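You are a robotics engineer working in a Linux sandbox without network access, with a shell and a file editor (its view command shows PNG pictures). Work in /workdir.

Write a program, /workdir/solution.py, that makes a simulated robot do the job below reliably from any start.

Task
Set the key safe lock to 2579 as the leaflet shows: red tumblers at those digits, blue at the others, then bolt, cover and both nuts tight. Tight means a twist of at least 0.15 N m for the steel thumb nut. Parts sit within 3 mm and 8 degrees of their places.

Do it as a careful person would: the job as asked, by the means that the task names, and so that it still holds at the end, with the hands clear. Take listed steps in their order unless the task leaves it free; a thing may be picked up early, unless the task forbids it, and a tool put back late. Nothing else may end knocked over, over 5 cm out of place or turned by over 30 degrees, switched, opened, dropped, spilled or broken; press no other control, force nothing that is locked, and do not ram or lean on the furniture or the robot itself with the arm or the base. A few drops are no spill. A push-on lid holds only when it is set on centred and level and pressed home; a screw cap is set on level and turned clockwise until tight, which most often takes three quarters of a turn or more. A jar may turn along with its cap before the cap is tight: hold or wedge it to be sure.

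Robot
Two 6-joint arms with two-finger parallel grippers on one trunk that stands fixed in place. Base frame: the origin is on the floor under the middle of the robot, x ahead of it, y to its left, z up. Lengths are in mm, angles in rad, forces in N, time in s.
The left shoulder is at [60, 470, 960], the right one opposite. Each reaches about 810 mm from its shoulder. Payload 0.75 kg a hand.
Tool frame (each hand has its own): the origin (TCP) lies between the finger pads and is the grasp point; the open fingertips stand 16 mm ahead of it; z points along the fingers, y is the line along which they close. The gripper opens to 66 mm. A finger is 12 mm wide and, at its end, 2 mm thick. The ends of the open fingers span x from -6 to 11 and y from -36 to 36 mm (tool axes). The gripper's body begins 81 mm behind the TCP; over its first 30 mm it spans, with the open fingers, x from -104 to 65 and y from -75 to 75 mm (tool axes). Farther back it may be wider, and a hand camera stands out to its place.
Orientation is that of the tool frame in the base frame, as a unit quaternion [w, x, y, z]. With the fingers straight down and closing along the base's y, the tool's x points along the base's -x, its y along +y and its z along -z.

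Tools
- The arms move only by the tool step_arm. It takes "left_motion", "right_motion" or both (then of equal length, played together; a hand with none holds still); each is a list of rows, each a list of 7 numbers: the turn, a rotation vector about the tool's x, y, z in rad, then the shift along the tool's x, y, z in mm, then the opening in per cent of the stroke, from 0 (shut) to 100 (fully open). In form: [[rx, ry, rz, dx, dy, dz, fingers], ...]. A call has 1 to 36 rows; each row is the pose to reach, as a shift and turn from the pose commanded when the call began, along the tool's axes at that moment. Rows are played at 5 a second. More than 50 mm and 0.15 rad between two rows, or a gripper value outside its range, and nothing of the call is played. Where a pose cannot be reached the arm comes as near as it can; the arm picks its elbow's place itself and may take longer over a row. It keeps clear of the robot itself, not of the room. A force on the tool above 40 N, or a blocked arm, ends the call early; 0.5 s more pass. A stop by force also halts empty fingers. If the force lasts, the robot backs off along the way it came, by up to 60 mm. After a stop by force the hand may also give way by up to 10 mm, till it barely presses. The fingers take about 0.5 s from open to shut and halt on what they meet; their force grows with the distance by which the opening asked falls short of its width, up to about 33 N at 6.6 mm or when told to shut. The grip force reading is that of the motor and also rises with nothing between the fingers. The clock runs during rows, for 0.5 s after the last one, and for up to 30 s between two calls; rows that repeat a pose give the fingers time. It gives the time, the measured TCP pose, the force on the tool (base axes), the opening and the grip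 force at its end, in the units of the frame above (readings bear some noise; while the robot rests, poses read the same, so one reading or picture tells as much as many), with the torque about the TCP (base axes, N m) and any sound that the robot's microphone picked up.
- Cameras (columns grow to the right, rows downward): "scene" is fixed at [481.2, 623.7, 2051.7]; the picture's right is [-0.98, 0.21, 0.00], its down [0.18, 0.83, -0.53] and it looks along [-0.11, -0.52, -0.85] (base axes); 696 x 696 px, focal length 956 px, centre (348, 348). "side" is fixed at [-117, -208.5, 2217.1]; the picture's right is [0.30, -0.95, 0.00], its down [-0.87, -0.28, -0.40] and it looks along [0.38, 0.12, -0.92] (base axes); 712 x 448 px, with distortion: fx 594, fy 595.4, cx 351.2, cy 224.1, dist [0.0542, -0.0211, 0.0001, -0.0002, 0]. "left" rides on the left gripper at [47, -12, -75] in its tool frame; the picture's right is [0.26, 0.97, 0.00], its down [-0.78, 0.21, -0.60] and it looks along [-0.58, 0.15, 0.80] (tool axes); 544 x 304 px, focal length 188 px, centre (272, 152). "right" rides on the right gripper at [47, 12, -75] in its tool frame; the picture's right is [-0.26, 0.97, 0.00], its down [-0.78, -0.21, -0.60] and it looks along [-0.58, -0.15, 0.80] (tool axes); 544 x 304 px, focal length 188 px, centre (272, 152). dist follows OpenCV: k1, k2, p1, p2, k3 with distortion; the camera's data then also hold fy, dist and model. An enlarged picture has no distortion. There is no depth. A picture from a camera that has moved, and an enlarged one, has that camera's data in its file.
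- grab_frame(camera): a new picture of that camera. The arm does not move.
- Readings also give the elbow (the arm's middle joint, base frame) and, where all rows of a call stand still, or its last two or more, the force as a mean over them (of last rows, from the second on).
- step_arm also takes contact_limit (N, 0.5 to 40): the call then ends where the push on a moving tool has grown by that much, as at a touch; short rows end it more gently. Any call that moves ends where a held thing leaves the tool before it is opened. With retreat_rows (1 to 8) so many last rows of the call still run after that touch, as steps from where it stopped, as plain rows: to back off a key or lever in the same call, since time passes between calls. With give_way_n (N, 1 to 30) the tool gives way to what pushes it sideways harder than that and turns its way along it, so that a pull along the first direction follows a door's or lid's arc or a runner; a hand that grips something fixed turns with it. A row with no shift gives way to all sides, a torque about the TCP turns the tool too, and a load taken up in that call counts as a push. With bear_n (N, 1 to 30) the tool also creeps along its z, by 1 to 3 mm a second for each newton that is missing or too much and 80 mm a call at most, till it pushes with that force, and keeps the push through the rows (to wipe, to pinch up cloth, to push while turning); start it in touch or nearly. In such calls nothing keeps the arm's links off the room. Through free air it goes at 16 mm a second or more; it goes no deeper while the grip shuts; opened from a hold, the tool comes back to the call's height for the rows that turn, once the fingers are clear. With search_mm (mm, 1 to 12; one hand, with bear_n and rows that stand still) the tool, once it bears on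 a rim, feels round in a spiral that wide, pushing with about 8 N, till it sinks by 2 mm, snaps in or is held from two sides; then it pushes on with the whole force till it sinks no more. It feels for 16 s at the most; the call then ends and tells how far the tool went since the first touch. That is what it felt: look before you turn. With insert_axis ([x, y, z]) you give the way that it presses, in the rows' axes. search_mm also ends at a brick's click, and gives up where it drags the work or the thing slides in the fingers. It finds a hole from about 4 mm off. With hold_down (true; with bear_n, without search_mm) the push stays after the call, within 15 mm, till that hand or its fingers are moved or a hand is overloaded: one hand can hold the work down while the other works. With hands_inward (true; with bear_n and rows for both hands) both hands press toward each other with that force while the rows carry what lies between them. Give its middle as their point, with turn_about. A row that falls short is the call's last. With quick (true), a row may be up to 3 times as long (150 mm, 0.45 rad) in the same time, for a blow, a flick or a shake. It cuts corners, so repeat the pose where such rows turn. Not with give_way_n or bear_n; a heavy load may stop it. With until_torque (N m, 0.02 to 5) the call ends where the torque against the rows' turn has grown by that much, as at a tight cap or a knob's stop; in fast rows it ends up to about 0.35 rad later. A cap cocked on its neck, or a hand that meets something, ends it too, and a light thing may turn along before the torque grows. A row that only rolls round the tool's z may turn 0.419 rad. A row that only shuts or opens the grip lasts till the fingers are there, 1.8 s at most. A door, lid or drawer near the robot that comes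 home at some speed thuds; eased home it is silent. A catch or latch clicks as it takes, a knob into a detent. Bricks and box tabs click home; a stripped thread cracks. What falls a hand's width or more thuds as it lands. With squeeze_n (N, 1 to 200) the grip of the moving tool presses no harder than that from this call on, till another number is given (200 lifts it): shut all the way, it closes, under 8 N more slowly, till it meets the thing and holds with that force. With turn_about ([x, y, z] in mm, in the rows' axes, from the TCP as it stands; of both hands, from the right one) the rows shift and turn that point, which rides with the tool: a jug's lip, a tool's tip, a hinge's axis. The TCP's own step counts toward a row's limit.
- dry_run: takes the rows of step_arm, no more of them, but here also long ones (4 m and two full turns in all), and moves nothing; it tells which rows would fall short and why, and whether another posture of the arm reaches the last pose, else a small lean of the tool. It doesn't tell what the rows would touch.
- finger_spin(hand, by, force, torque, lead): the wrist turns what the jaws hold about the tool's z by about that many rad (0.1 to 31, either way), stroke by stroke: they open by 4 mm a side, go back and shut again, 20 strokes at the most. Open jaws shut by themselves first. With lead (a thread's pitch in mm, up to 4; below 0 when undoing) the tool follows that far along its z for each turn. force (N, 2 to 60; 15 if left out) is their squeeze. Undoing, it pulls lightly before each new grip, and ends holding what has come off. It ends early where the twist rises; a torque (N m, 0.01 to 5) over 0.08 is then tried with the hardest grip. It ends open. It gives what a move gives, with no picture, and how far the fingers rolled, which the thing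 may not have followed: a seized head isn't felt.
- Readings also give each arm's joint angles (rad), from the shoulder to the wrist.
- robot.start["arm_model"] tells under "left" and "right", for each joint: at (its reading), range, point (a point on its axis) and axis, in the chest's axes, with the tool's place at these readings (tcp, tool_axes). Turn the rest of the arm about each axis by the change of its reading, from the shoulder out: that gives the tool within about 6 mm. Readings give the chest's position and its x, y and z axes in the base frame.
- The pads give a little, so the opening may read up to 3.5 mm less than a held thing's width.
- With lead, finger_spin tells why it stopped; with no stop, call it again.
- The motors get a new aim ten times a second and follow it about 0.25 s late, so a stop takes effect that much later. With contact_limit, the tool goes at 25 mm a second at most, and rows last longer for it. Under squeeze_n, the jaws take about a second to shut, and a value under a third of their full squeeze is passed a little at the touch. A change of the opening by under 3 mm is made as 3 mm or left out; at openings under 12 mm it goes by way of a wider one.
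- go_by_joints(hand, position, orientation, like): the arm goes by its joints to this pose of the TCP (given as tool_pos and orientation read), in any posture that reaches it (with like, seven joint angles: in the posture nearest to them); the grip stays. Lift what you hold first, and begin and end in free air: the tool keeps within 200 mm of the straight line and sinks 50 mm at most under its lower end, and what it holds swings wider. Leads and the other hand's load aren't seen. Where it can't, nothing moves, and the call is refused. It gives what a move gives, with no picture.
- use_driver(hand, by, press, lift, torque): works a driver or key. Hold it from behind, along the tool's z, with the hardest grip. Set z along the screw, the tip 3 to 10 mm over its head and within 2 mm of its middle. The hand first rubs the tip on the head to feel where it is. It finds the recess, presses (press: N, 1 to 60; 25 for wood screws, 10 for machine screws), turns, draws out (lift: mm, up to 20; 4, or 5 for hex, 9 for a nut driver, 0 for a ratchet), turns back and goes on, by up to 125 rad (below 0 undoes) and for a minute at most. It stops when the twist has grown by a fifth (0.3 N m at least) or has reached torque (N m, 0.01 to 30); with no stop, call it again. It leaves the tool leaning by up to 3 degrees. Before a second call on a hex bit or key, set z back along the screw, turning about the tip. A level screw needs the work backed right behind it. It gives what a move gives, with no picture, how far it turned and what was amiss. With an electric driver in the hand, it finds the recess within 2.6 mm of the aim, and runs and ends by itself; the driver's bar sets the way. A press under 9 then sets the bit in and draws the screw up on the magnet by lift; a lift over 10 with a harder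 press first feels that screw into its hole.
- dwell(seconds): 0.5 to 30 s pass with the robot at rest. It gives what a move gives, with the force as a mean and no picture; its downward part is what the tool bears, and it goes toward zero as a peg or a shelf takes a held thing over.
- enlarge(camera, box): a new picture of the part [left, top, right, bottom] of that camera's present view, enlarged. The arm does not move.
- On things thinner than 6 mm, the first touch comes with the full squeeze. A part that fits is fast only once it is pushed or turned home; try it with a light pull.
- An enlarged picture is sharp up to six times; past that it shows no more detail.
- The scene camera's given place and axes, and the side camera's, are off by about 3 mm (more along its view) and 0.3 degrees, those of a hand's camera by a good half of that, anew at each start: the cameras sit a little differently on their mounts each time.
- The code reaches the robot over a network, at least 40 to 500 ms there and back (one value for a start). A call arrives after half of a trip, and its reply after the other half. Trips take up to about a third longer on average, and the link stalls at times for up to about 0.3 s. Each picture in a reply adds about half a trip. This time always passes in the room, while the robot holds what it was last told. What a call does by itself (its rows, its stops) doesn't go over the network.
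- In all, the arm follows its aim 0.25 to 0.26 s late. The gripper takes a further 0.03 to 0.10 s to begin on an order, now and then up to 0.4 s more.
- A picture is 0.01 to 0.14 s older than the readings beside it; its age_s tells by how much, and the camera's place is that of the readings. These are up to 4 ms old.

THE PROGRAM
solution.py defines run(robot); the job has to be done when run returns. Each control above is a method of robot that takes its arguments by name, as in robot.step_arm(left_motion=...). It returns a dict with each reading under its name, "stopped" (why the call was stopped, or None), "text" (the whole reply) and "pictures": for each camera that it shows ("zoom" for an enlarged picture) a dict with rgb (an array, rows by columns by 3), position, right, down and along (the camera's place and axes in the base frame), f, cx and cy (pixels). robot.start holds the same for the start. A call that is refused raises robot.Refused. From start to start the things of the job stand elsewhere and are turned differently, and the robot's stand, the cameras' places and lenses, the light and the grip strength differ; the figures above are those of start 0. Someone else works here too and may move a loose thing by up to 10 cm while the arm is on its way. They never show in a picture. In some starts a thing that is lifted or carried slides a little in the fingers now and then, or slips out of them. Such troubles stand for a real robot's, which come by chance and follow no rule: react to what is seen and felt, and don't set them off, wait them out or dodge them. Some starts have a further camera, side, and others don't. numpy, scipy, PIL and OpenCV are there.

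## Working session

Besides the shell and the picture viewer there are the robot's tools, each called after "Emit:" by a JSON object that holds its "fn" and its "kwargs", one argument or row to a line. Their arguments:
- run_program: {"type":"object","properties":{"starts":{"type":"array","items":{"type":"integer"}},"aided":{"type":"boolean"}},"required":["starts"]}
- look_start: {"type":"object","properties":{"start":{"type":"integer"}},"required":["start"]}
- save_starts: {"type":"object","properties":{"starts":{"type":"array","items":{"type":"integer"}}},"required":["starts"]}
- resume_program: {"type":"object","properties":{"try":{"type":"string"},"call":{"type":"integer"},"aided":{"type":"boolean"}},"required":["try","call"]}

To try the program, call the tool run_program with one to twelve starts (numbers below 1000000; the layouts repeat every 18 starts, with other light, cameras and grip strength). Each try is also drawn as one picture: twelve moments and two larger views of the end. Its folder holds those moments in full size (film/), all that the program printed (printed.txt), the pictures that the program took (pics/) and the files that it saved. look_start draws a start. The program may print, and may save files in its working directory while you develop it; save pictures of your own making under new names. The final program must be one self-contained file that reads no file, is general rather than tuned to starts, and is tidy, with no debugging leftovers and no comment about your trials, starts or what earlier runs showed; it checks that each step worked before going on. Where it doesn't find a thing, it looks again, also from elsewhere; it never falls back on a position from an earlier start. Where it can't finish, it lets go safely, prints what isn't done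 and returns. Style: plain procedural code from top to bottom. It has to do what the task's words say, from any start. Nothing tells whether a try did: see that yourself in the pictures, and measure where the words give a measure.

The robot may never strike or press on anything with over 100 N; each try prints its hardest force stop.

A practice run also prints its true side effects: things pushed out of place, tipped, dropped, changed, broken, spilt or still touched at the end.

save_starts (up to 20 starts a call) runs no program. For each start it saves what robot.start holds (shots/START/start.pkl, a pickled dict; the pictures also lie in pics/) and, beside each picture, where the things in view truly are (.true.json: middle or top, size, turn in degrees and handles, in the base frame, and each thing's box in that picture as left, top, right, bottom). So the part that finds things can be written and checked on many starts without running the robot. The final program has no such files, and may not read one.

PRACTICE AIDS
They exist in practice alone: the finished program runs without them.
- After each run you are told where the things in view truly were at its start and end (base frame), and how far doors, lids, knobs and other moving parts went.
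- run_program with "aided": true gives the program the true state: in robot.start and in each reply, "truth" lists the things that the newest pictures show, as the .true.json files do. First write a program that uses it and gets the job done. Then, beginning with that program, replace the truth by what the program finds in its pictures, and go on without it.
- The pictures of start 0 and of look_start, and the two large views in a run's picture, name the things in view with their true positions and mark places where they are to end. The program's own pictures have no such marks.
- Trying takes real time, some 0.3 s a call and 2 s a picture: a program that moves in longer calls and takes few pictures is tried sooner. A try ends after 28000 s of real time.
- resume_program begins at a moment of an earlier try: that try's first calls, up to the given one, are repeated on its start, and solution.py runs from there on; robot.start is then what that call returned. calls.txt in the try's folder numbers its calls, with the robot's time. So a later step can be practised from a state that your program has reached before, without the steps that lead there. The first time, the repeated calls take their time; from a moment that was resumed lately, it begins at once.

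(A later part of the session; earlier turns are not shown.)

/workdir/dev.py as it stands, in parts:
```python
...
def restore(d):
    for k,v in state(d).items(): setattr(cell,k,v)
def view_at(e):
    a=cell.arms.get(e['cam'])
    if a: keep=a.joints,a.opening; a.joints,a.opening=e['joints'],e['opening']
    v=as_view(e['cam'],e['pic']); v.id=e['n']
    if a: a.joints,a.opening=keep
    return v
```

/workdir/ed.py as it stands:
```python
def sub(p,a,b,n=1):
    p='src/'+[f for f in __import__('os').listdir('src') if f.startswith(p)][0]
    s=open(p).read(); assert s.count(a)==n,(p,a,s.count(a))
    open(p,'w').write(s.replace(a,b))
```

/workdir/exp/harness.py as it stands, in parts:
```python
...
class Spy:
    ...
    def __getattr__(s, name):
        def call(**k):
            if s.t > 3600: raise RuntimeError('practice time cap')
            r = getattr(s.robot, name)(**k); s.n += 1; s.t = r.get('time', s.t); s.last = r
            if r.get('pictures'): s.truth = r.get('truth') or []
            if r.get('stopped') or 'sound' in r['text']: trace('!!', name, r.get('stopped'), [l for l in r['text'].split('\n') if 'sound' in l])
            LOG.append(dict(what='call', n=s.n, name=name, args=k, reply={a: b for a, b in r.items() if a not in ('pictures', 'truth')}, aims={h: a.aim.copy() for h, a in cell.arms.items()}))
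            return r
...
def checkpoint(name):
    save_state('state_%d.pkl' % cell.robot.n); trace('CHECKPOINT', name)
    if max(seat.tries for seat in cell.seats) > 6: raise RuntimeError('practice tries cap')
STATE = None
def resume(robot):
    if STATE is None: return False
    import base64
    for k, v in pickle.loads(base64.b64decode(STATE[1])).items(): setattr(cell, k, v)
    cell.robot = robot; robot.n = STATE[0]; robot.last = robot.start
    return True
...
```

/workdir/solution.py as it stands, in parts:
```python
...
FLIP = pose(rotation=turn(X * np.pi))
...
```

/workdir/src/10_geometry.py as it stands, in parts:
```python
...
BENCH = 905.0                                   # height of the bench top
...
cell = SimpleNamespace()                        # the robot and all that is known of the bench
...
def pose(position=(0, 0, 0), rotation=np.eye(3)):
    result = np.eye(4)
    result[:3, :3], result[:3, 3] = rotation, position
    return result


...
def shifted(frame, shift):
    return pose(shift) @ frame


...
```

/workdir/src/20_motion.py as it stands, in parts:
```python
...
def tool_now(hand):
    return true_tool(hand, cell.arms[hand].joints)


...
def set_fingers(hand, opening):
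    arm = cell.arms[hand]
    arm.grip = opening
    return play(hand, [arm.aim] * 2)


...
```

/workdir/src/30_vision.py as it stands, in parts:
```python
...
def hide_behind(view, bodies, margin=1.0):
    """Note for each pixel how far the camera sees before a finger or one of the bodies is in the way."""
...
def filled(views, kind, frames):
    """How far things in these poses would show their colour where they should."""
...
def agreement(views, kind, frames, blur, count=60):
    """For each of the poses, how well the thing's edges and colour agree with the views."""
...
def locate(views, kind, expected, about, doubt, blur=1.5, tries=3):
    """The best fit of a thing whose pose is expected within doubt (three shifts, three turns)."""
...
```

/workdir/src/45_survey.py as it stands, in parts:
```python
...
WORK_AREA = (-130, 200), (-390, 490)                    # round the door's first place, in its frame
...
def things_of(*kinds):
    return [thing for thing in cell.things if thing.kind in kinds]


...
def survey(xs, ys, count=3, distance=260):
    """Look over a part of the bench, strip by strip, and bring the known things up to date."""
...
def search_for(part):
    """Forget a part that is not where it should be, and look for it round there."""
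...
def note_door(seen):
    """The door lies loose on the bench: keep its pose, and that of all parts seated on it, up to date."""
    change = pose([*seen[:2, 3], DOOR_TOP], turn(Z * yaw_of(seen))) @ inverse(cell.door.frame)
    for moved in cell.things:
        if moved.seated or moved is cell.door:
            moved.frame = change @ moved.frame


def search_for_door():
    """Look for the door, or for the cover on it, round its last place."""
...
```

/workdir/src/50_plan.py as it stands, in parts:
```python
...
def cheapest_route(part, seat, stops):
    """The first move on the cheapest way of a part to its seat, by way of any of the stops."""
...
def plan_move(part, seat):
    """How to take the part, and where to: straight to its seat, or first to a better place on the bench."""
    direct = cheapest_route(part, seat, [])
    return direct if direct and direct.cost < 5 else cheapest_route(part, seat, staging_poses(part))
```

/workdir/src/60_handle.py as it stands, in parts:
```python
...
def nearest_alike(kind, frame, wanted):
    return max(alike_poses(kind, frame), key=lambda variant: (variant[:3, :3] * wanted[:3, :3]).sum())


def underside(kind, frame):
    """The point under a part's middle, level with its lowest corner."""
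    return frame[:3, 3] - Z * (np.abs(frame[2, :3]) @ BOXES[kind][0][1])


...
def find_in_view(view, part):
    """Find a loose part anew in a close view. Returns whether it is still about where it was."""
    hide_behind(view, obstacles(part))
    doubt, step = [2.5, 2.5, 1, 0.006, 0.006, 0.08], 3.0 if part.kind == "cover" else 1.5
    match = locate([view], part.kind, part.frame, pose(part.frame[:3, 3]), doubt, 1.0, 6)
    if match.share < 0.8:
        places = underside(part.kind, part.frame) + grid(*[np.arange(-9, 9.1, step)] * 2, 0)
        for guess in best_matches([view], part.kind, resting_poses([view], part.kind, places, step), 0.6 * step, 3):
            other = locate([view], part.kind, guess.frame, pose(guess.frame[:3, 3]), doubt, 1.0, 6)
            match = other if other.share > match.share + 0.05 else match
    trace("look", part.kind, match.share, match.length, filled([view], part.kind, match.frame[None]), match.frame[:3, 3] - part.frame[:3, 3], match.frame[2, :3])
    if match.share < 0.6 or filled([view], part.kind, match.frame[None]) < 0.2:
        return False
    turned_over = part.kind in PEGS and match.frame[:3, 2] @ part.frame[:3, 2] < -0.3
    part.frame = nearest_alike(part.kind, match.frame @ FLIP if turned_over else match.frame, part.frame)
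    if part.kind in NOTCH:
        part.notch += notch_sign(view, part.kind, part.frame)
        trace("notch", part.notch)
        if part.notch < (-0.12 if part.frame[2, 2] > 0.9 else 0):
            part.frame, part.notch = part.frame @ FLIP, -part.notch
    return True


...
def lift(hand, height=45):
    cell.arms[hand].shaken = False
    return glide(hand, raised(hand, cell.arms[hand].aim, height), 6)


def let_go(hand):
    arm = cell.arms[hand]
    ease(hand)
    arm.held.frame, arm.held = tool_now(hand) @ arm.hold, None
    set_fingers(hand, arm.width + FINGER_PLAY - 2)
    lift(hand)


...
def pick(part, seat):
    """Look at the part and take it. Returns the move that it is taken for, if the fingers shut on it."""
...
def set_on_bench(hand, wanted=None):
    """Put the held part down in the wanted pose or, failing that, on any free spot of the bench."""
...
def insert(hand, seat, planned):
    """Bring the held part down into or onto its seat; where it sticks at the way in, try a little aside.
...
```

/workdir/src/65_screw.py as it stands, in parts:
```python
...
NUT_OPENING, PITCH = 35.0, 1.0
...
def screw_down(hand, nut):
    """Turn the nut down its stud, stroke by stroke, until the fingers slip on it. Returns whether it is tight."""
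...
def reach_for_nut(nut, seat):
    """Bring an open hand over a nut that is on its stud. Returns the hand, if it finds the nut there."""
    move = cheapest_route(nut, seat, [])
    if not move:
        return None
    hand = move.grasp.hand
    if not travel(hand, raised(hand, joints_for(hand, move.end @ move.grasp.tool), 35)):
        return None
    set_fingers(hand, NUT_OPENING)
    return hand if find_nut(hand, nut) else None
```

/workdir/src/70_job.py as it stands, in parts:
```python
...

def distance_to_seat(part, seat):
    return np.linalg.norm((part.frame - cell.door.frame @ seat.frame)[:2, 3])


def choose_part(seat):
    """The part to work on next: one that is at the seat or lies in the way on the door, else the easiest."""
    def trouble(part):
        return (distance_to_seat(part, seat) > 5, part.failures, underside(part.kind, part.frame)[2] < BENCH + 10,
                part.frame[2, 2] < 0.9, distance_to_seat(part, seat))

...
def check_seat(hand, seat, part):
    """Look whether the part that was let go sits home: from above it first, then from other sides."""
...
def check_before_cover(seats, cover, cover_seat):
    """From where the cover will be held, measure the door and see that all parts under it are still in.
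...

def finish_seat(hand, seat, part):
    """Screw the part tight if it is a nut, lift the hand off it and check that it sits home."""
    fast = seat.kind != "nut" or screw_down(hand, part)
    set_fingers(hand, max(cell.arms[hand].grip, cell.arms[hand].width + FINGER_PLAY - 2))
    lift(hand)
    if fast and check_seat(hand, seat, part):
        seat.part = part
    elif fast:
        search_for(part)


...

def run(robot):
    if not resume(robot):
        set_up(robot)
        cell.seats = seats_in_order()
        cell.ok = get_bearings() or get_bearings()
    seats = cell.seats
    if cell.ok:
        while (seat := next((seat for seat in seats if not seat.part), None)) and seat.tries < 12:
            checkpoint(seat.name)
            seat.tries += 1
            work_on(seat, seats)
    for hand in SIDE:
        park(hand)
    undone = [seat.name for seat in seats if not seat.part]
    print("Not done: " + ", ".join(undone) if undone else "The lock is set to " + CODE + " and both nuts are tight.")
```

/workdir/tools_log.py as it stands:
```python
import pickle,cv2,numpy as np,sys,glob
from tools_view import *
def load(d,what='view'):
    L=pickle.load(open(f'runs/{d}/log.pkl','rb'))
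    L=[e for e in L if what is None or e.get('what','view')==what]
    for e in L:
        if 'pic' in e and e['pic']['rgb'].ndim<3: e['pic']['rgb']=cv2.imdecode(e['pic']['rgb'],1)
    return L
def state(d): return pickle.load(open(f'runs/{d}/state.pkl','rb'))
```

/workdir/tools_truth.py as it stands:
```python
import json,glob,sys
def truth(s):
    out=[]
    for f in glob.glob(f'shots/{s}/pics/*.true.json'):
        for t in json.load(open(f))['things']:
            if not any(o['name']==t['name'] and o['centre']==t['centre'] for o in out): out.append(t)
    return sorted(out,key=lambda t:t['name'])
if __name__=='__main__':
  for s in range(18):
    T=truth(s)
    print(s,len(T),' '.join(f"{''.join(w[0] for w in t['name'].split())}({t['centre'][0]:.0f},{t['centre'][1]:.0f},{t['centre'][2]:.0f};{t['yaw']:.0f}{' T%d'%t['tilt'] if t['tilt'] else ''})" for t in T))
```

```bash
cd /workdir; python - <<'E'
from ed import sub
s=open('src/70_job.py').read()
a=s.index('def finish_seat'); b=s.index('def run(')
s=s[:a]+'''def confirm(hand, seat, part):
    if check_seat(hand, seat, part):
        seat.part = part
    else:
        search_for(part)


def tighten(hand, seat, nut):
    """Screw down the nut that is on the seat's stud. The door may creep meanwhile; the nut shows how far."""
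    tight = screw_down(hand, nut)
    set_fingers(hand, NUT_OPENING)
    lift(hand)
    note_door(shifted(cell.door.frame, (nut.frame - cell.door.frame @ seat.frame)[:3, 3]))
    if tight:
        confirm(hand, seat, nut)


def move_part(part, seat):
    """Take the part and put it in its seat, or down where it can be taken better."""
    move = pick(part, seat)
    if not move:
        search_for(part)
        return
    hand, arm = move.grasp.hand, cell.arms[move.grasp.hand]
    if not move.final:
        set_on_bench(hand, move.end)
    elif not insert(hand, seat, move.end):
        set_on_bench(hand)
        search_for(part)
        search_for_door()
    elif seat.kind == "nut":
        part.frame, arm.held = pose((tool_now(hand) @ arm.hold)[:3, 3]), None
        tighten(hand, seat, part)
    else:
        let_go(hand)
        confirm(hand, seat, part)


def work_on(seat, seats):
    """Make one move toward filling the seat: look for its part, bring it nearer, put it in or tighten it."""
    part = choose_part(seat)
    if not part:
        survey(*WORK_AREA, 4, 230)
    elif seat.kind == "nut" and at_seat(part, seat):
        hand = reach_for_nut(part, seat)
        if hand:
            tighten(hand, seat, part)
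        else:
            search_for(part)
            search_for_door()
    elif seat.kind != "cover" or check_before_cover(seats, part, seat):
        move_part(part, seat)


'''+s[b:]
open('src/70_job.py','w').write(s)
sub('70','''def distance_to_seat(part, seat):
    return np.linalg.norm((part.frame - cell.door.frame @ seat.frame)[:2, 3])
''','''def at_seat(part, seat):
    return np.linalg.norm((part.frame - cell.door.frame @ seat.frame)[:2, 3]) < 12
''')
sub('70','''        return (distance_to_seat(part, seat) > 5, part.failures, underside(part.kind, part.frame)[2] < BENCH + 10,
                part.frame[2, 2] < 0.9, distance_to_seat(part, seat))''','''        return (not at_seat(part, seat), part.failures, underside(part.kind, part.frame)[2] < BENCH + 10,
                part.frame[2, 2] < 0.9, np.linalg.norm((part.frame - cell.door.frame @ seat.frame)[:3, 3]))''')
sub('65','''    move = cheapest_route(nut, seat, [])
''','''    nut.frame = pose(nut.frame[:3, 3])
    move = cheapest_route(nut, seat, [])
''')
E
cat > t44.py <<'E'
from dev import *
def trace(*a): pass
for s in (24,28,29,30,31,33,40,41):
    d='020_start%d'%s; A=load(d,None); restore(d)
    for e in A:
        if e['what']=='view' and e['tag']=='close_view/pick':
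            F=[f for f in A if f['what']=='fit' and f['n']==e['n']]
            if F and F[0]['kind']=='nut':
                cell.arms[e['cam']].errors=e['errors']; v=view_at(e); hide_behind(v,[])
                f=F[0]['expected']; doubt=[2.5, 2.5, 1, 0.006, 0.006, 0.08]
                a=locate([v],'nut',f,pose(f[:3,3]),doubt,1.0,6); b=locate([v],'nut',a.frame@FLIP,pose(f[:3,3]),doubt,1.0,6)
                print(s,e['n'],'old %.2f new %.2f %.0f flip %.2f %.0f'%(F[0]['share'],a.share,a.length,b.share,b.length),(a.frame-F[0]['frame'])[:3,3],agreement([v],'nut',[a.frame,b.frame],.5,300))
E
python t44.py
```

```text
24 729 old 0.91 new 0.91 103 flip 0.52 82 [0.   0.   0.05] [0.42 0.3 ]
24 903 old 0.81 new 0.82 98 flip 0.50 80 [-0.02 -0.02  0.1 ] [0.4  0.27]
28 668 old 0.88 new 0.86 104 flip 0.49 78 [-0.01 -0.    0.05] [0.43 0.27]
28 844 old 0.85 new 0.85 101 flip 0.57 92 [ 0.   -0.    0.03] [0.42 0.29]
29 599 old 0.91 new 0.90 107 flip 0.52 84 [-0.   -0.    0.05] [0.51 0.33]
29 747 old 0.89 new 0.88 103 flip 0.52 83 [-0.   -0.01  0.04] [0.49 0.31]
30 670 old 0.93 new 0.93 110 flip 0.51 82 [0.01 0.01 0.04] [0.42 0.3 ]
30 829 old 0.82 new 0.82 97 flip 0.52 84 [ 0.04  0.01 -0.05] [0.37 0.22]
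31 779 old 0.84 new 0.88 93 flip 0.57 86 [ 0.11 -0.06  0.35] [0.39 0.31]
31 882 old 0.90 new 0.90 89 flip 0.61 87 [-0.    0.02  0.1 ] [0.42 0.32]
31 1009 old 0.85 new 0.85 88 flip 0.55 83 [0.01 0.01 0.02] [0.39 0.3 ]
31 1107 old 0.86 new 0.90 94 flip 0.56 84 [0.01 0.   0.05] [0.39 0.31]
31 1264 old 0.86 new 0.86 92 flip 0.56 85 [-0.01  0.02  0.07] [0.38 0.29]
31 1418 old 0.90 new 0.90 94 flip 0.57 86 [-0.09 -0.02  0.35] [0.38 0.29]
31 1552 old 0.92 new 0.92 98 flip 0.58 86 [ 0.02 -0.01  0.13] [0.38 0.29]
33 668 old 0.89 new 0.88 105 flip 0.52 83 [-0.04  0.    0.16] [0.39 0.27]
33 859 old 0.88 new 0.88 104 flip 0.55 89 [-0.03  0.01  0.08] [0.42 0.27]
33 889 old 0.93 new 0.94 112 flip 0.50 80 [-0.    0.01  0.07] [0.44 0.29]
40 788 old 0.94 new 0.92 108 flip 0.46 73 [-0.02  0.04  0.17] [0.48 0.31]
40 805 old 0.34 new 0.30 35 flip 0.40 63 [-1.67  2.5  -0.41] [-0.22 -0.16]
40 821 old 0.88 new 0.87 104 flip 0.52 84 [-0.02 -0.    0.08] [0.39 0.25]
40 851 old 0.84 new 0.84 95 flip 0.52 81 [ 0.   -0.    0.05] [0.49 0.3 ]
41 926 old 0.86 new 0.86 99 flip 0.48 76 [-0.   -0.01  0.04] [0.43 0.33]
41 962 old 0.89 new 0.87 87 flip 0.54 78 [-0.01  0.   -0.02] [0.49 0.36]
41 1128 old 0.96 new 0.97 108 flip 0.50 78 [-0.    0.    0.03] [0.47 0.3 ]
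41 1157 old 0.95 new 0.91 86 flip 0.57 78 [-0.01  0.02  0.04] [0.47 0.37]
41 1216 old 0.95 new 0.93 89 flip 0.57 82 [0.   0.01 0.02] [0.47 0.36]
41 1316 old 0.93 new 0.95 94 flip 0.55 79 [-0.    0.    0.02] [0.47 0.35]
41 1439 old 0.90 new 0.90 86 flip 0.57 82 [ 0.01 -0.01  0.17] [0.47 0.35]
```

```bash
cd /workdir; python - <<'E'
from ed import sub
sub('60','''    trace("look", part.kind''','''    if part.kind == "nut":                      # its collar may be at the other end
        other_way = shifted(match.frame @ FLIP, 4.2 * match.frame[:3, 2] * [1, 1, 0])
        other = locate([view], "nut", other_way, pose(other_way[:3, 3]), doubt, 1.0, 6)
        match = other if other.length > match.length + 8 else match
    trace("look", part.kind''')
sub('60','''    part.frame = nearest_alike(part.kind, match.frame @ FLIP if turned_over else match.frame, part.frame)
''','''    part.frame = match.frame @ FLIP if turned_over else match.frame
''')
sub('60','''    if match.share < 0.6 or filled(''','''    if match.share < (0.5 if part.kind == "nut" else 0.6) or filled(''')
E
cat > t45.py <<'E'
from dev import *
import time
def trace(*a): print(*a)
d='020_start40'; A=load(d,None)
import pickle
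for k,v in pickle.load(open('runs/020_start40/state_801.pkl','rb')).items(): setattr(cell,k,v)
for e in A:
    if e['what']=='view' and e['n']==805: v=view_at(e)
nut=min(things_of('nut'),key=lambda t:np.linalg.norm(t.frame[:2,3]-[413,-160]))
nut.frame=pose([415,-159.5,912.3])
print(find_in_view(v,nut),nut.frame)
seat=cell.seats[-2]
for start in (nut.frame,pose([380,-200,912.5])@FLIP):
  nut.frame=start
  for k in range(5):
    t=time.time(); m=plan_move(nut,seat)
    if not m: print('none'); break
    print(round(time.time()-t,1),m.grasp.hand,m.cost,m.final,'from',m.start[:3,3],m.start[:3,2],(m.start@m.grasp.tool)[:3,2],'to',m.end[:3,3],m.end[:3,2],(m.end@m.grasp.tool)[:3,2])
    if m.final: break
    nut.frame=m.end
E
python t45.py
```

```text
Traceback (most recent call last):
  File "/workdir/t45.py", line 11, in <module>
    print(find_in_view(v,nut),nut.frame)
          ~~~~~~~~~~~~^^^^^^^
  File "/workdir/src/60_handle.py", line 52, in find_in_view
    trace("look", part.kind, match.share, match.length, filled([view], part.kind, match.frame[None]), match.frame[:3, 3] - part.frame[:3, 3], match.frame[2, :3])
    ^^^^^
NameError: name 'trace' is not defined. Did you mean: 'take'? Or did you forget to import 'trace'?
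```

```bash
cd /workdir; sed -i 's/^fresh()$/fresh()\ndef trace(*a):\n    if VERBOSE: print(*a)\nVERBOSE=[1]/' dev.py; python t45.py
```

```text
look nut 0.6837993451627542 114.29074883205053 [0.64] [-0.85 -0.68  3.08] [-1.  0.  0.]
True [[   0.     -0.54    0.84  414.15]
 [   0.      0.84    0.54 -160.18]
 [  -1.      0.      0.    915.38]
 [   0.      0.      0.      1.  ]]
97.5 right 13.674760708204213 False from [ 414.15 -160.18  915.38] [0.84 0.54 0.  ] [ 0.32  0.21 -0.92] to [ 380.98 -231.83  916.  ] [ 0.5  -0.87  0.  ] [ 0.19 -0.33 -0.92]
15.8 right 10.088091025501782 False from [ 380.98 -231.83  916.  ] [ 0.5  -0.87  0.  ] [-0.4   0.69 -0.61] to [332.1   68.03 912.5 ] [0. 0. 1.] [ 0.56  0.23 -0.79]
2.9 left 3.972737010391447 True from [332.1   68.03 912.5 ] [0. 0. 1.] [ 0.09 -0.   -1.  ] to [427.12  37.57 958.5 ] [0. 0. 1.] [ 0.03 -0.08 -1.  ]
115.2 right 16.668845422814233 False from [ 380.  -200.   912.5] [ 0. -0. -1.] [ 0.43 -0.43 -0.79] to [ 380.98 -231.83  916.  ] [-0.5   0.87  0.  ] [-0.4   0.69 -0.61]
16.1 right 10.096022334554506 False from [ 380.98 -231.83  916.  ] [-0.5   0.87  0.  ] [ 0.3  -0.53 -0.79] to [332.1   68.03 912.5 ] [0. 0. 1.] [ 0.73  0.3  -0.61]
2.7 left 3.972737010391447 True from [332.1   68.03 912.5 ] [0. 0. 1.] [ 0.09 -0.   -1.  ] to [427.12  37.57 958.5 ] [0. 0. 1.] [ 0.03 -0.08 -1.  ]
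```

```bash
cd /workdir; cat mk.sh; head -3 runs/020_start40/calls.txt; grep -E "^ *80[01]\b" runs/020_start40/calls.txt | cut -c1-150; grep -E "^ *77[34]\b" runs/020_start31/calls.txt | cut -c1-150; grep -E "^ *95[56]\b" runs/020_start41/calls.txt | cut -c1-150
```

```text
#!/bin/bash
# mk.sh files... ; STATE=runs/x/state_N.pkl embeds a checkpoint
cat src/*.py "$@" > solution.py
if [ -n "$STATE" ]; then python - >> solution.py <<P
import base64,re
f="$STATE"; print("STATE = (%s, %r)"%(re.search(r'state_(\d+)',f).group(1),base64.b64encode(open(f,'rb').read())))
P
fi
python -c "import ast;ast.parse(open('solution.py').read())"; wc -l solution.py
1 3.1 s step_arm
2 5.1 s step_arm
3 9.8 s step_arm
800 1666.6 s step_arm
801 1668.9 s step_arm
773 1390.1 s enlarge
774 1390.5 s enlarge
955 1791.9 s step_arm
956 1794.1 s step_arm
```

```bash
cd /workdir; cat > mk.sh <<'E'
#!/bin/bash
# mk.sh files... ; STATE="runs/x/state_N.pkl ..." embeds checkpoints
cat src/*.py "$@" > solution.py
if [ -n "$STATE" ]; then python - >> solution.py <<P
import base64,re,os
S=[]
for f in "$STATE".split():
    n=int(re.search(r'state_(\d+)',f).group(1))
    t=[float(l.split()[1]) for l in open(os.path.dirname(f)+'/calls.txt') if l.split()[0]==str(n)][0]
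    S.append((n,base64.b64encode(open(f,'rb').read()),t))
print("STATE = %r"%S)
P
fi
python -c "import ast;ast.parse(open('solution.py').read())"; wc -l solution.py
E
python - <<'E'
s=open('exp/harness.py').read()
s=s.replace('''    import base64
    for k, v in pickle.loads(base64.b64decode(STATE[1]))''','''    import base64
    S = min(STATE, key=lambda s: abs(s[2] - robot.start.get('time', 0))); print('resumed', S[0], S[2], robot.start.get('time'))
    for k, v in pickle.loads(base64.b64decode(S[1]))''').replace('robot.n = STATE[0]','robot.n = S[0]').replace('for seat in cell.seats) > 6','for seat in cell.seats) > 9').replace('s.t > 3600','s.t > 3900')
open('exp/harness.py','w').write(s)
E
python -c "
import pickle
for r,n in (('40',801),('31',774),('41',956)):
    print([ (e['reply'].get('time'),e['name']) for e in pickle.load(open('runs/020_start%s/log.pkl'%r,'rb')) if e['what']=='call' and e['n']==n])"
STATE="runs/020_start40/state_801.pkl runs/020_start31/state_774.pkl runs/020_start41/state_956.pkl" ./mk.sh exp/harness.py
```

```text
[(1668.9, 'step_arm')]
[(None, 'enlarge')]
[(1794.1, 'step_arm')]
1793 solution.py
```

Emit:
{"fn": "resume_program", "kwargs": {
  "try": "020_start31",
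  "call": 774,
  "aided": true
}}

```text
start 31: the program ran to its end; ended at 2627 s after 1129 calls; force stops 0; side effects: none; picture: runs/021_start31/film.png
truly, at the start (base frame, mm): blue tumbler middle [487.0, 96.0, 925.0], turned -90.0 degrees; red tumbler middle [487.0, 198.0, 925.0], turned -90.0 degrees; blue tumbler middle [381.0, 62.0, 919.0], turned -132.0 degrees; blue tumbler middle [364.0, 219.0, 919.0], turned -150.0 degrees; red tumbler middle [388.0, 24.0, 919.0], turned 175.0 degrees; blue tumbler middle [516.0, 24.0, 919.0], turned -80.0 degrees; red tumbler middle [546.0, 83.0, 919.0], turned 39.0 degrees; blue tumbler middle [467.0, 24.0, 919.0], turned -82.0 degrees; red tumbler middle [389.0, 112.0, 919.0], turned 180.0 degrees; blue tumbler middle [518.0, 165.0, 919.0], turned -93.0 degrees; brass latch bolt middle [397.0, -442.0, 919.0], turned 2.0 degrees; black lock cover middle [478.0, -301.0, 920.0], turned 82.0 degrees; steel thumb nut middle [386.0, -193.0, 912.0], turned -8.0 degrees; steel thumb nut middle [401.0, -364.0, 912.0], turned -43.0 degrees; key safe door middle [473.0, -96.0, 934.0], turned -90.0 degrees; tumbler block middle [463.0, 130.0, 912.0], turned -90.0 degrees
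truly, at the end (base frame, mm): blue tumbler middle [477.0, -76.0, 933.0], turned -85.0 degrees; red tumbler middle [445.0, -100.0, 933.0], turned -85.0 degrees; blue tumbler middle [479.0, -97.0, 933.0], turned -85.0 degrees; blue tumbler middle [444.0, -78.0, 933.0], turned 95.0 degrees; red tumbler middle [475.0, -54.0, 933.0], turned 95.0 degrees; blue tumbler middle [474.0, -31.0, 933.0], turned -85.0 degrees; red tumbler middle [480.0, -119.0, 933.0], turned 95.0 degrees; blue tumbler middle [447.0, -121.0, 933.0], turned -85.0 degrees; red tumbler middle [442.0, -56.0, 933.0], turned 95.0 degrees; blue tumbler middle [440.0, -34.0, 933.0], turned -86.0 degrees; brass latch bolt middle [468.0, -166.0, 933.0], turned 94.0 degrees; black lock cover middle [460.0, -76.0, 948.0], turned 95.0 degrees; steel thumb nut middle [455.0, -13.0, 959.0], turned 90.0 degrees; steel thumb nut middle [465.0, -140.0, 959.0], turned 121.0 degrees; rubber grommet middle [400.0, -483.0, 910.0], turned -90.0 degrees; rubber grommet middle [400.0, -528.0, 910.0], turned -90.0 degrees
truly, parts that move: guide book drawer slides from 0 (shut) to 275 (open) mm: 0 at the start, 0 to 0 on the way, 0 at the end
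resumed 774 1390.5 1390.5
The lock is set to 2579 and both nuts are tight.
calls 1903 time 2626.7
```

Emit:
{"fn": "resume_program", "kwargs": {
  "try": "020_start40",
  "call": 801,
  "aided": true
}}

```text
start 40: the program ran to its end; ended at 2941 s after 695 calls; force stops 0; side effects: none; picture: runs/022_start40/film.png
truly, at the start (base frame, mm): blue tumbler middle [486.0, 122.0, 919.0], turned -111.0 degrees; red tumbler middle [467.0, 254.0, 911.0], turned 24.0 degrees; blue tumbler middle [329.0, 39.0, 919.0], turned 3.0 degrees; blue tumbler middle [336.0, 237.0, 919.0], turned -57.0 degrees; red tumbler middle [485.0, 74.0, 919.0], turned 12.0 degrees; blue tumbler middle [544.0, 275.0, 919.0], turned -38.0 degrees; red tumbler middle [344.0, 135.0, 919.0], turned -90.0 degrees; blue tumbler middle [381.0, 90.0, 919.0], turned 85.0 degrees; red tumbler middle [365.0, 243.0, 919.0], turned -4.0 degrees; blue tumbler middle [472.0, 151.0, 919.0], turned 141.0 degrees; brass latch bolt middle [331.0, -203.0, 919.0], turned -25.0 degrees; black lock cover middle [459.0, -289.0, 920.0], turned -91.0 degrees; steel thumb nut middle [395.0, -178.0, 912.0], turned 19.0 degrees; steel thumb nut middle [366.0, -306.0, 912.0], turned 118.0 degrees; tumbler block middle [413.0, 180.0, 912.0], turned -90.0 degrees; key safe door middle [423.0, -46.0, 934.0], turned -90.0 degrees
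truly, at the end (base frame, mm): blue tumbler middle [435.0, -60.0, 933.0], turned 95.0 degrees; red tumbler middle [398.0, -18.0, 933.0], turned -85.0 degrees; blue tumbler middle [433.0, -37.0, 933.0], turned 95.0 degrees; blue tumbler middle [400.0, -40.0, 933.0], turned -85.0 degrees; red tumbler middle [432.0, -16.0, 933.0], turned -85.0 degrees; blue tumbler middle [403.0, -84.0, 933.0], turned -85.0 degrees; red tumbler middle [437.0, -81.0, 933.0], turned 95.0 degrees; blue tumbler middle [430.0, 6.0, 933.0], turned 95.0 degrees; red tumbler middle [401.0, -62.0, 933.0], turned 95.0 degrees; blue tumbler middle [396.0, 4.0, 933.0], turned -85.0 degrees; brass latch bolt middle [424.0, -129.0, 933.0], turned 95.0 degrees; black lock cover middle [416.0, -38.0, 948.0], turned 95.0 degrees; steel thumb nut middle [329.0, 57.0, 912.0], turned 143.0 degrees; steel thumb nut middle [411.0, 25.0, 959.0], turned -100.0 degrees; key safe door middle [418.0, -50.0, 934.0], turned -85.0 degrees; tumbler block middle [414.0, 179.0, 912.0], turned -91.0 degrees
truly, parts that move: guide book drawer slides from 0 (shut) to 275 (open) mm: 0 at the start, 0 to 0 on the way, 0 at the end
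resumed 801 1668.9 1668.9
Traceback (most recent call last):
  File "solution.py", line 1784, in run
    try: _run(Spy(robot))
         ~~~~^^^^^^^^^^^^
  File "solution.py", line 1729, in run
    checkpoint(seat.name)
    ~~~~~~~~~~^^^^^^^^^^^
  File "solution.py", line 1773, in checkpoint
    if max(seat.tries for seat in cell.seats) > 9: raise RuntimeError('practice tries cap')
                                                   ^^^^^^^^^^^^^^^^^^^^^^^^^^^^^^^^^^^^^^^^
RuntimeError: practice tries cap

calls 1496 time 2940.2
```

```bash
cd /workdir; grep -vE "settle|lower|\] error" runs/022_start40/trace.txt | cut -c1-170 | awk '!/stroke|friction|regrip|\] nut|truth/ || NR%7==0' | head -150
```

```text
[801 0s] CHECKPOINT left nut
[801 0s] plan nut right 22 6.35 False [ -26.81 -130.7   -19.76] [-95.45  57.46 -20.5 ]
[805 1683s] look nut 0.66 110.54 [0.59] [12.5   6.88  3.12] [-1.  0. -0.]
[805 1683s] plan nut right 22 13.32 False [ -14.31 -123.83  -16.63] [ -46.85 -146.4   -17.  ]
[808 1717s] look nut 0.7 116.76 [0.7] [ 0.43  0.15 -0.6 ] [-1.  0. -0.]
[816 1731s] shut [-0.23 -0.27  0.68 -2.95  1.52 -2.83] 21.2
[820 1740s] hold 0.74 96.23 [-0.59 -0.29  1.81 -3.87 31.59 -5.93] 21.2
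[832 1757s] CHECKPOINT left nut
[832 1757s] plan nut right 22 6.5 False [ -57.57 -261.64  -22.37] [-95.45  57.46 -20.5 ]
[836 1772s] look nut 0.8 94.4 [0.91] [0.93 0.34 1.42] [0. 0. 1.]
[844 1786s] shut [ 0.21  0.59  1.04 -9.01  4.31 -3.  ] 21.5
[848 1798s] hold 0.86 81.61 [-0.07  0.04 -0.1   1.44 -2.78 -0.09] 21.5
[858 1813s] CHECKPOINT left nut
[858 1813s] plan nut left 22 3.98 True [-95.35  58.2  -20.35] [-0.56 75.   25.5 ]
[864 1835s] look nut 0.92 103.65 [0.91] [ 0.09 -1.14  0.85] [-0.01  0.01  1.  ]
[870 1846s] shut [ 0.66 -0.92 -0.1  -2.45  4.19  0.81] 22.0
[875 1862s] hold 0.92 86.24 [ 0.28  0.11 -0.18 -1.73 -5.4  -0.49] 22.0
[876 1862s] door 1.0 182.07 [-0.39 -0.37 -0.53  1.37 -0.03 -5.  ]
[879 1870s] hold 0.94 88.72 [-0.    0.03 -0.09 -2.23 -6.3  -0.3 ] 22.0
[880 1870s] door 1.0 173.98 [ 0.02  0.18 -0.51  2.51 -0.42 -0.94]
[889 1881s] entered 4.98
[904 1915s]     truth [(' nut', 423.0, 29.0, 963.0, -32.0), ('door', 423.0, -46.0, 934.0, -90.0)]
[918 1945s] nut 0.87 102.46 [-0.23  0.19  0.14] 964.42
[932 1980s] stroke 0.88 4.43 True 0.05 -0.6 957.07
[947 2012s] friction 0.01
[954 2040s] !! step_arm stopped in row 6 (left hand): the held thing left the tool; the commanded pose is now the measured one []
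[963 2049s] twists [0.   0.01 0.02 0.01 0.01 0.03 0.02]
[965 2049s]     truth [(' nut', 415.0, 29.0, 959.0, -98.0), ('door', 419.0, -46.0, 934.0, -87.0)]
[971 2061s] CHECKPOINT left nut
[986 2087s] nut 0.77 92.74 [-1.12 -0.89 -0.44] 960.03
[1017 2131s] regrip [0.65 0.37] 2.77 0.15
[1028 2145s] CHECKPOINT left nut
[1055 2213s] door search 0.57 0.96 [ 26.9  -22.95   0.  ]
[1055 2213s] CHECKPOINT left nut
[1055 2213s] plan nut right 22 16.52 False [ -60.51 -123.23  -16.91] [-109.12  128.34  -20.5 ]
[1059 2246s] look nut 0.85 103.51 [0.61] [-3.37 -0.32 -0.6 ] [-1.  0.  0.]
[1066 2258s] shut [ 0.16 -0.08  0.09  1.41  0.35  5.67] 22.0
[1071 2271s] hold 0.86 67.37 [ 0.63 -0.02  0.17  0.34 -2.    0.31] 22.0
[1080 2286s] CHECKPOINT left nut
[1080 2286s] plan nut left 22 11.21 True [-107.86  128.59  -20.34] [ 7.64 74.61 25.5 ]
[1086 2307s] look nut 0.87 82.0 [0.9] [-0.04 -1.45  1.41] [-0.01  0.01  1.  ]
[1096 2323s] shut [-0.99 -0.2   3.71 -8.5  -0.82  0.99] 22.0
[1101 2336s] hold 0.89 73.21 [ 0.31 -0.09 -0.06 -0.57 -6.    0.12] 21.5
[1102 2336s] door 1.0 210.71 [ 0.73  0.49 -0.65  3.91 -1.2  -1.76]
[1106 2347s] hold 0.9 73.85 [ 0.09 -0.02 -0.1   0.71 -0.97  0.26] 21.5
[1107 2347s] door 0.98 222.84 [ 0.   -0.49 -0.72  3.11 -1.65 -2.02]
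[1113 2360s] entered -2.86
[1115 2363s] hold 0.82 57.87 [ -0.4   -0.05  -2.23  -0.6  -37.91   0.46] 20.9
[1116 2363s] door 0.98 202.57 [ 0.13  0.29 -2.48  5.03 -2.5   0.55]
[1118 2368s] hold 0.92 69.69 [ 0.17 -0.04 -0.3   0.32 -0.2   0.25] 20.9
[1138 2412s] found nut 0.57 [-109.07  125.4   -19.89] [ 0. -0.  1.]
[1138 2412s] found nut 0.42 [ 7.72 74.06 26.33] [-0.  0.  1.]
[1148 2438s] door search 0.55 0.93 [-0.21 -0.3  -0.01]
[1148 2438s] CHECKPOINT left nut
[1175 2486s] regrip [-0.32 -0.17] 1.87 0.32
[1185 2499s] !! step_arm stopped in row 4 (left hand): the held thing left the tool; the commanded pose is now the measured one []
[1185 2499s] stroke 0.08 0.09 False -0.01 0.0 970.37
[1205 2529s] !! step_arm stopped in row 4 (left hand): the held thing left the tool; the commanded pose is now the measured one []
[1222 2555s] regrip [0.73 0.51] 0.66 0.35
[1238 2578s] regrip [0.6  0.12] 0.11 0.35
[1256 2605s] regrip [0.06 0.57] -2.82 0.35
[1276 2633s] twists [0.25 0.27 0.33 0.32 0.3  0.23 0.29]
[1281 2638s] friction 0.04
[1290 2647s] regrip [ 2.54 -2.04] 2.56 0.35
[1307 2668s] regrip [ 0.47 -0.7 ] 0.85 0.35
[1324 2693s] regrip [ 0.77 -0.58] -1.91 0.36
[1340 2714s] regrip [ 0.35 -0.43] 0.12 0.36
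[1357 2738s] regrip [ 1.32 -0.16] -0.01 0.37
[1359 2744s] !! step_arm stopped in row 7 (left hand): the held thing left the tool; the commanded pose is now the measured one []
[1368 2753s] twists [ 0.02  0.03  0.03  0.05 -0.04  0.04  0.01]
[1374 2757s] nut 0.81 91.18 [-6.16  3.4  -0.07] 961.81
[1398 2793s]     truth [(' nut', 412.0, 28.0, 959.0, -98.0), ('door', 418.0, -47.0, 934.0, -85.0)]
[1418 2813s]     truth [(' nut', 412.0, 28.0, 959.0, -98.0), ('door', 418.0, -47.0, 934.0, -85.0)]
[1425 2823s] CHECKPOINT left nut
[1429 2829s] regrip [-1.64  4.11] 36.56 0.16
[1449 2857s] twists [0.35 0.34 0.35 0.37 0.35 0.34 0.35]
[1454 2865s] friction -0.03
[1457 2868s] !! step_arm stopped in row 3 (left hand): the torque grew by the amount asked; the commanded pose is now the measured one []
[1466 2878s] twists [0.28 0.32 0.26 0.29 0.27 0.28 0.19]
[1468 2878s]     truth [(' nut', 412.0, 25.0, 959.0, -100.0), ('door', 418.0, -50.0, 934.0, -85.0)]
[1475 2887s] door 0.37 68.85 [ 1.42 -2.31 -0.9  -0.36  0.01  5.3 ]
[1486 2914s] door search 0.58 0.94 [11.45  1.    0.  ]
[1496 2940s] home left nut 0.88 314.36 [-0.1   0.06 -0.39 -2.65 -0.49 -0.01] [0.97]
[1496 2940s] CHECKPOINT right nut
```

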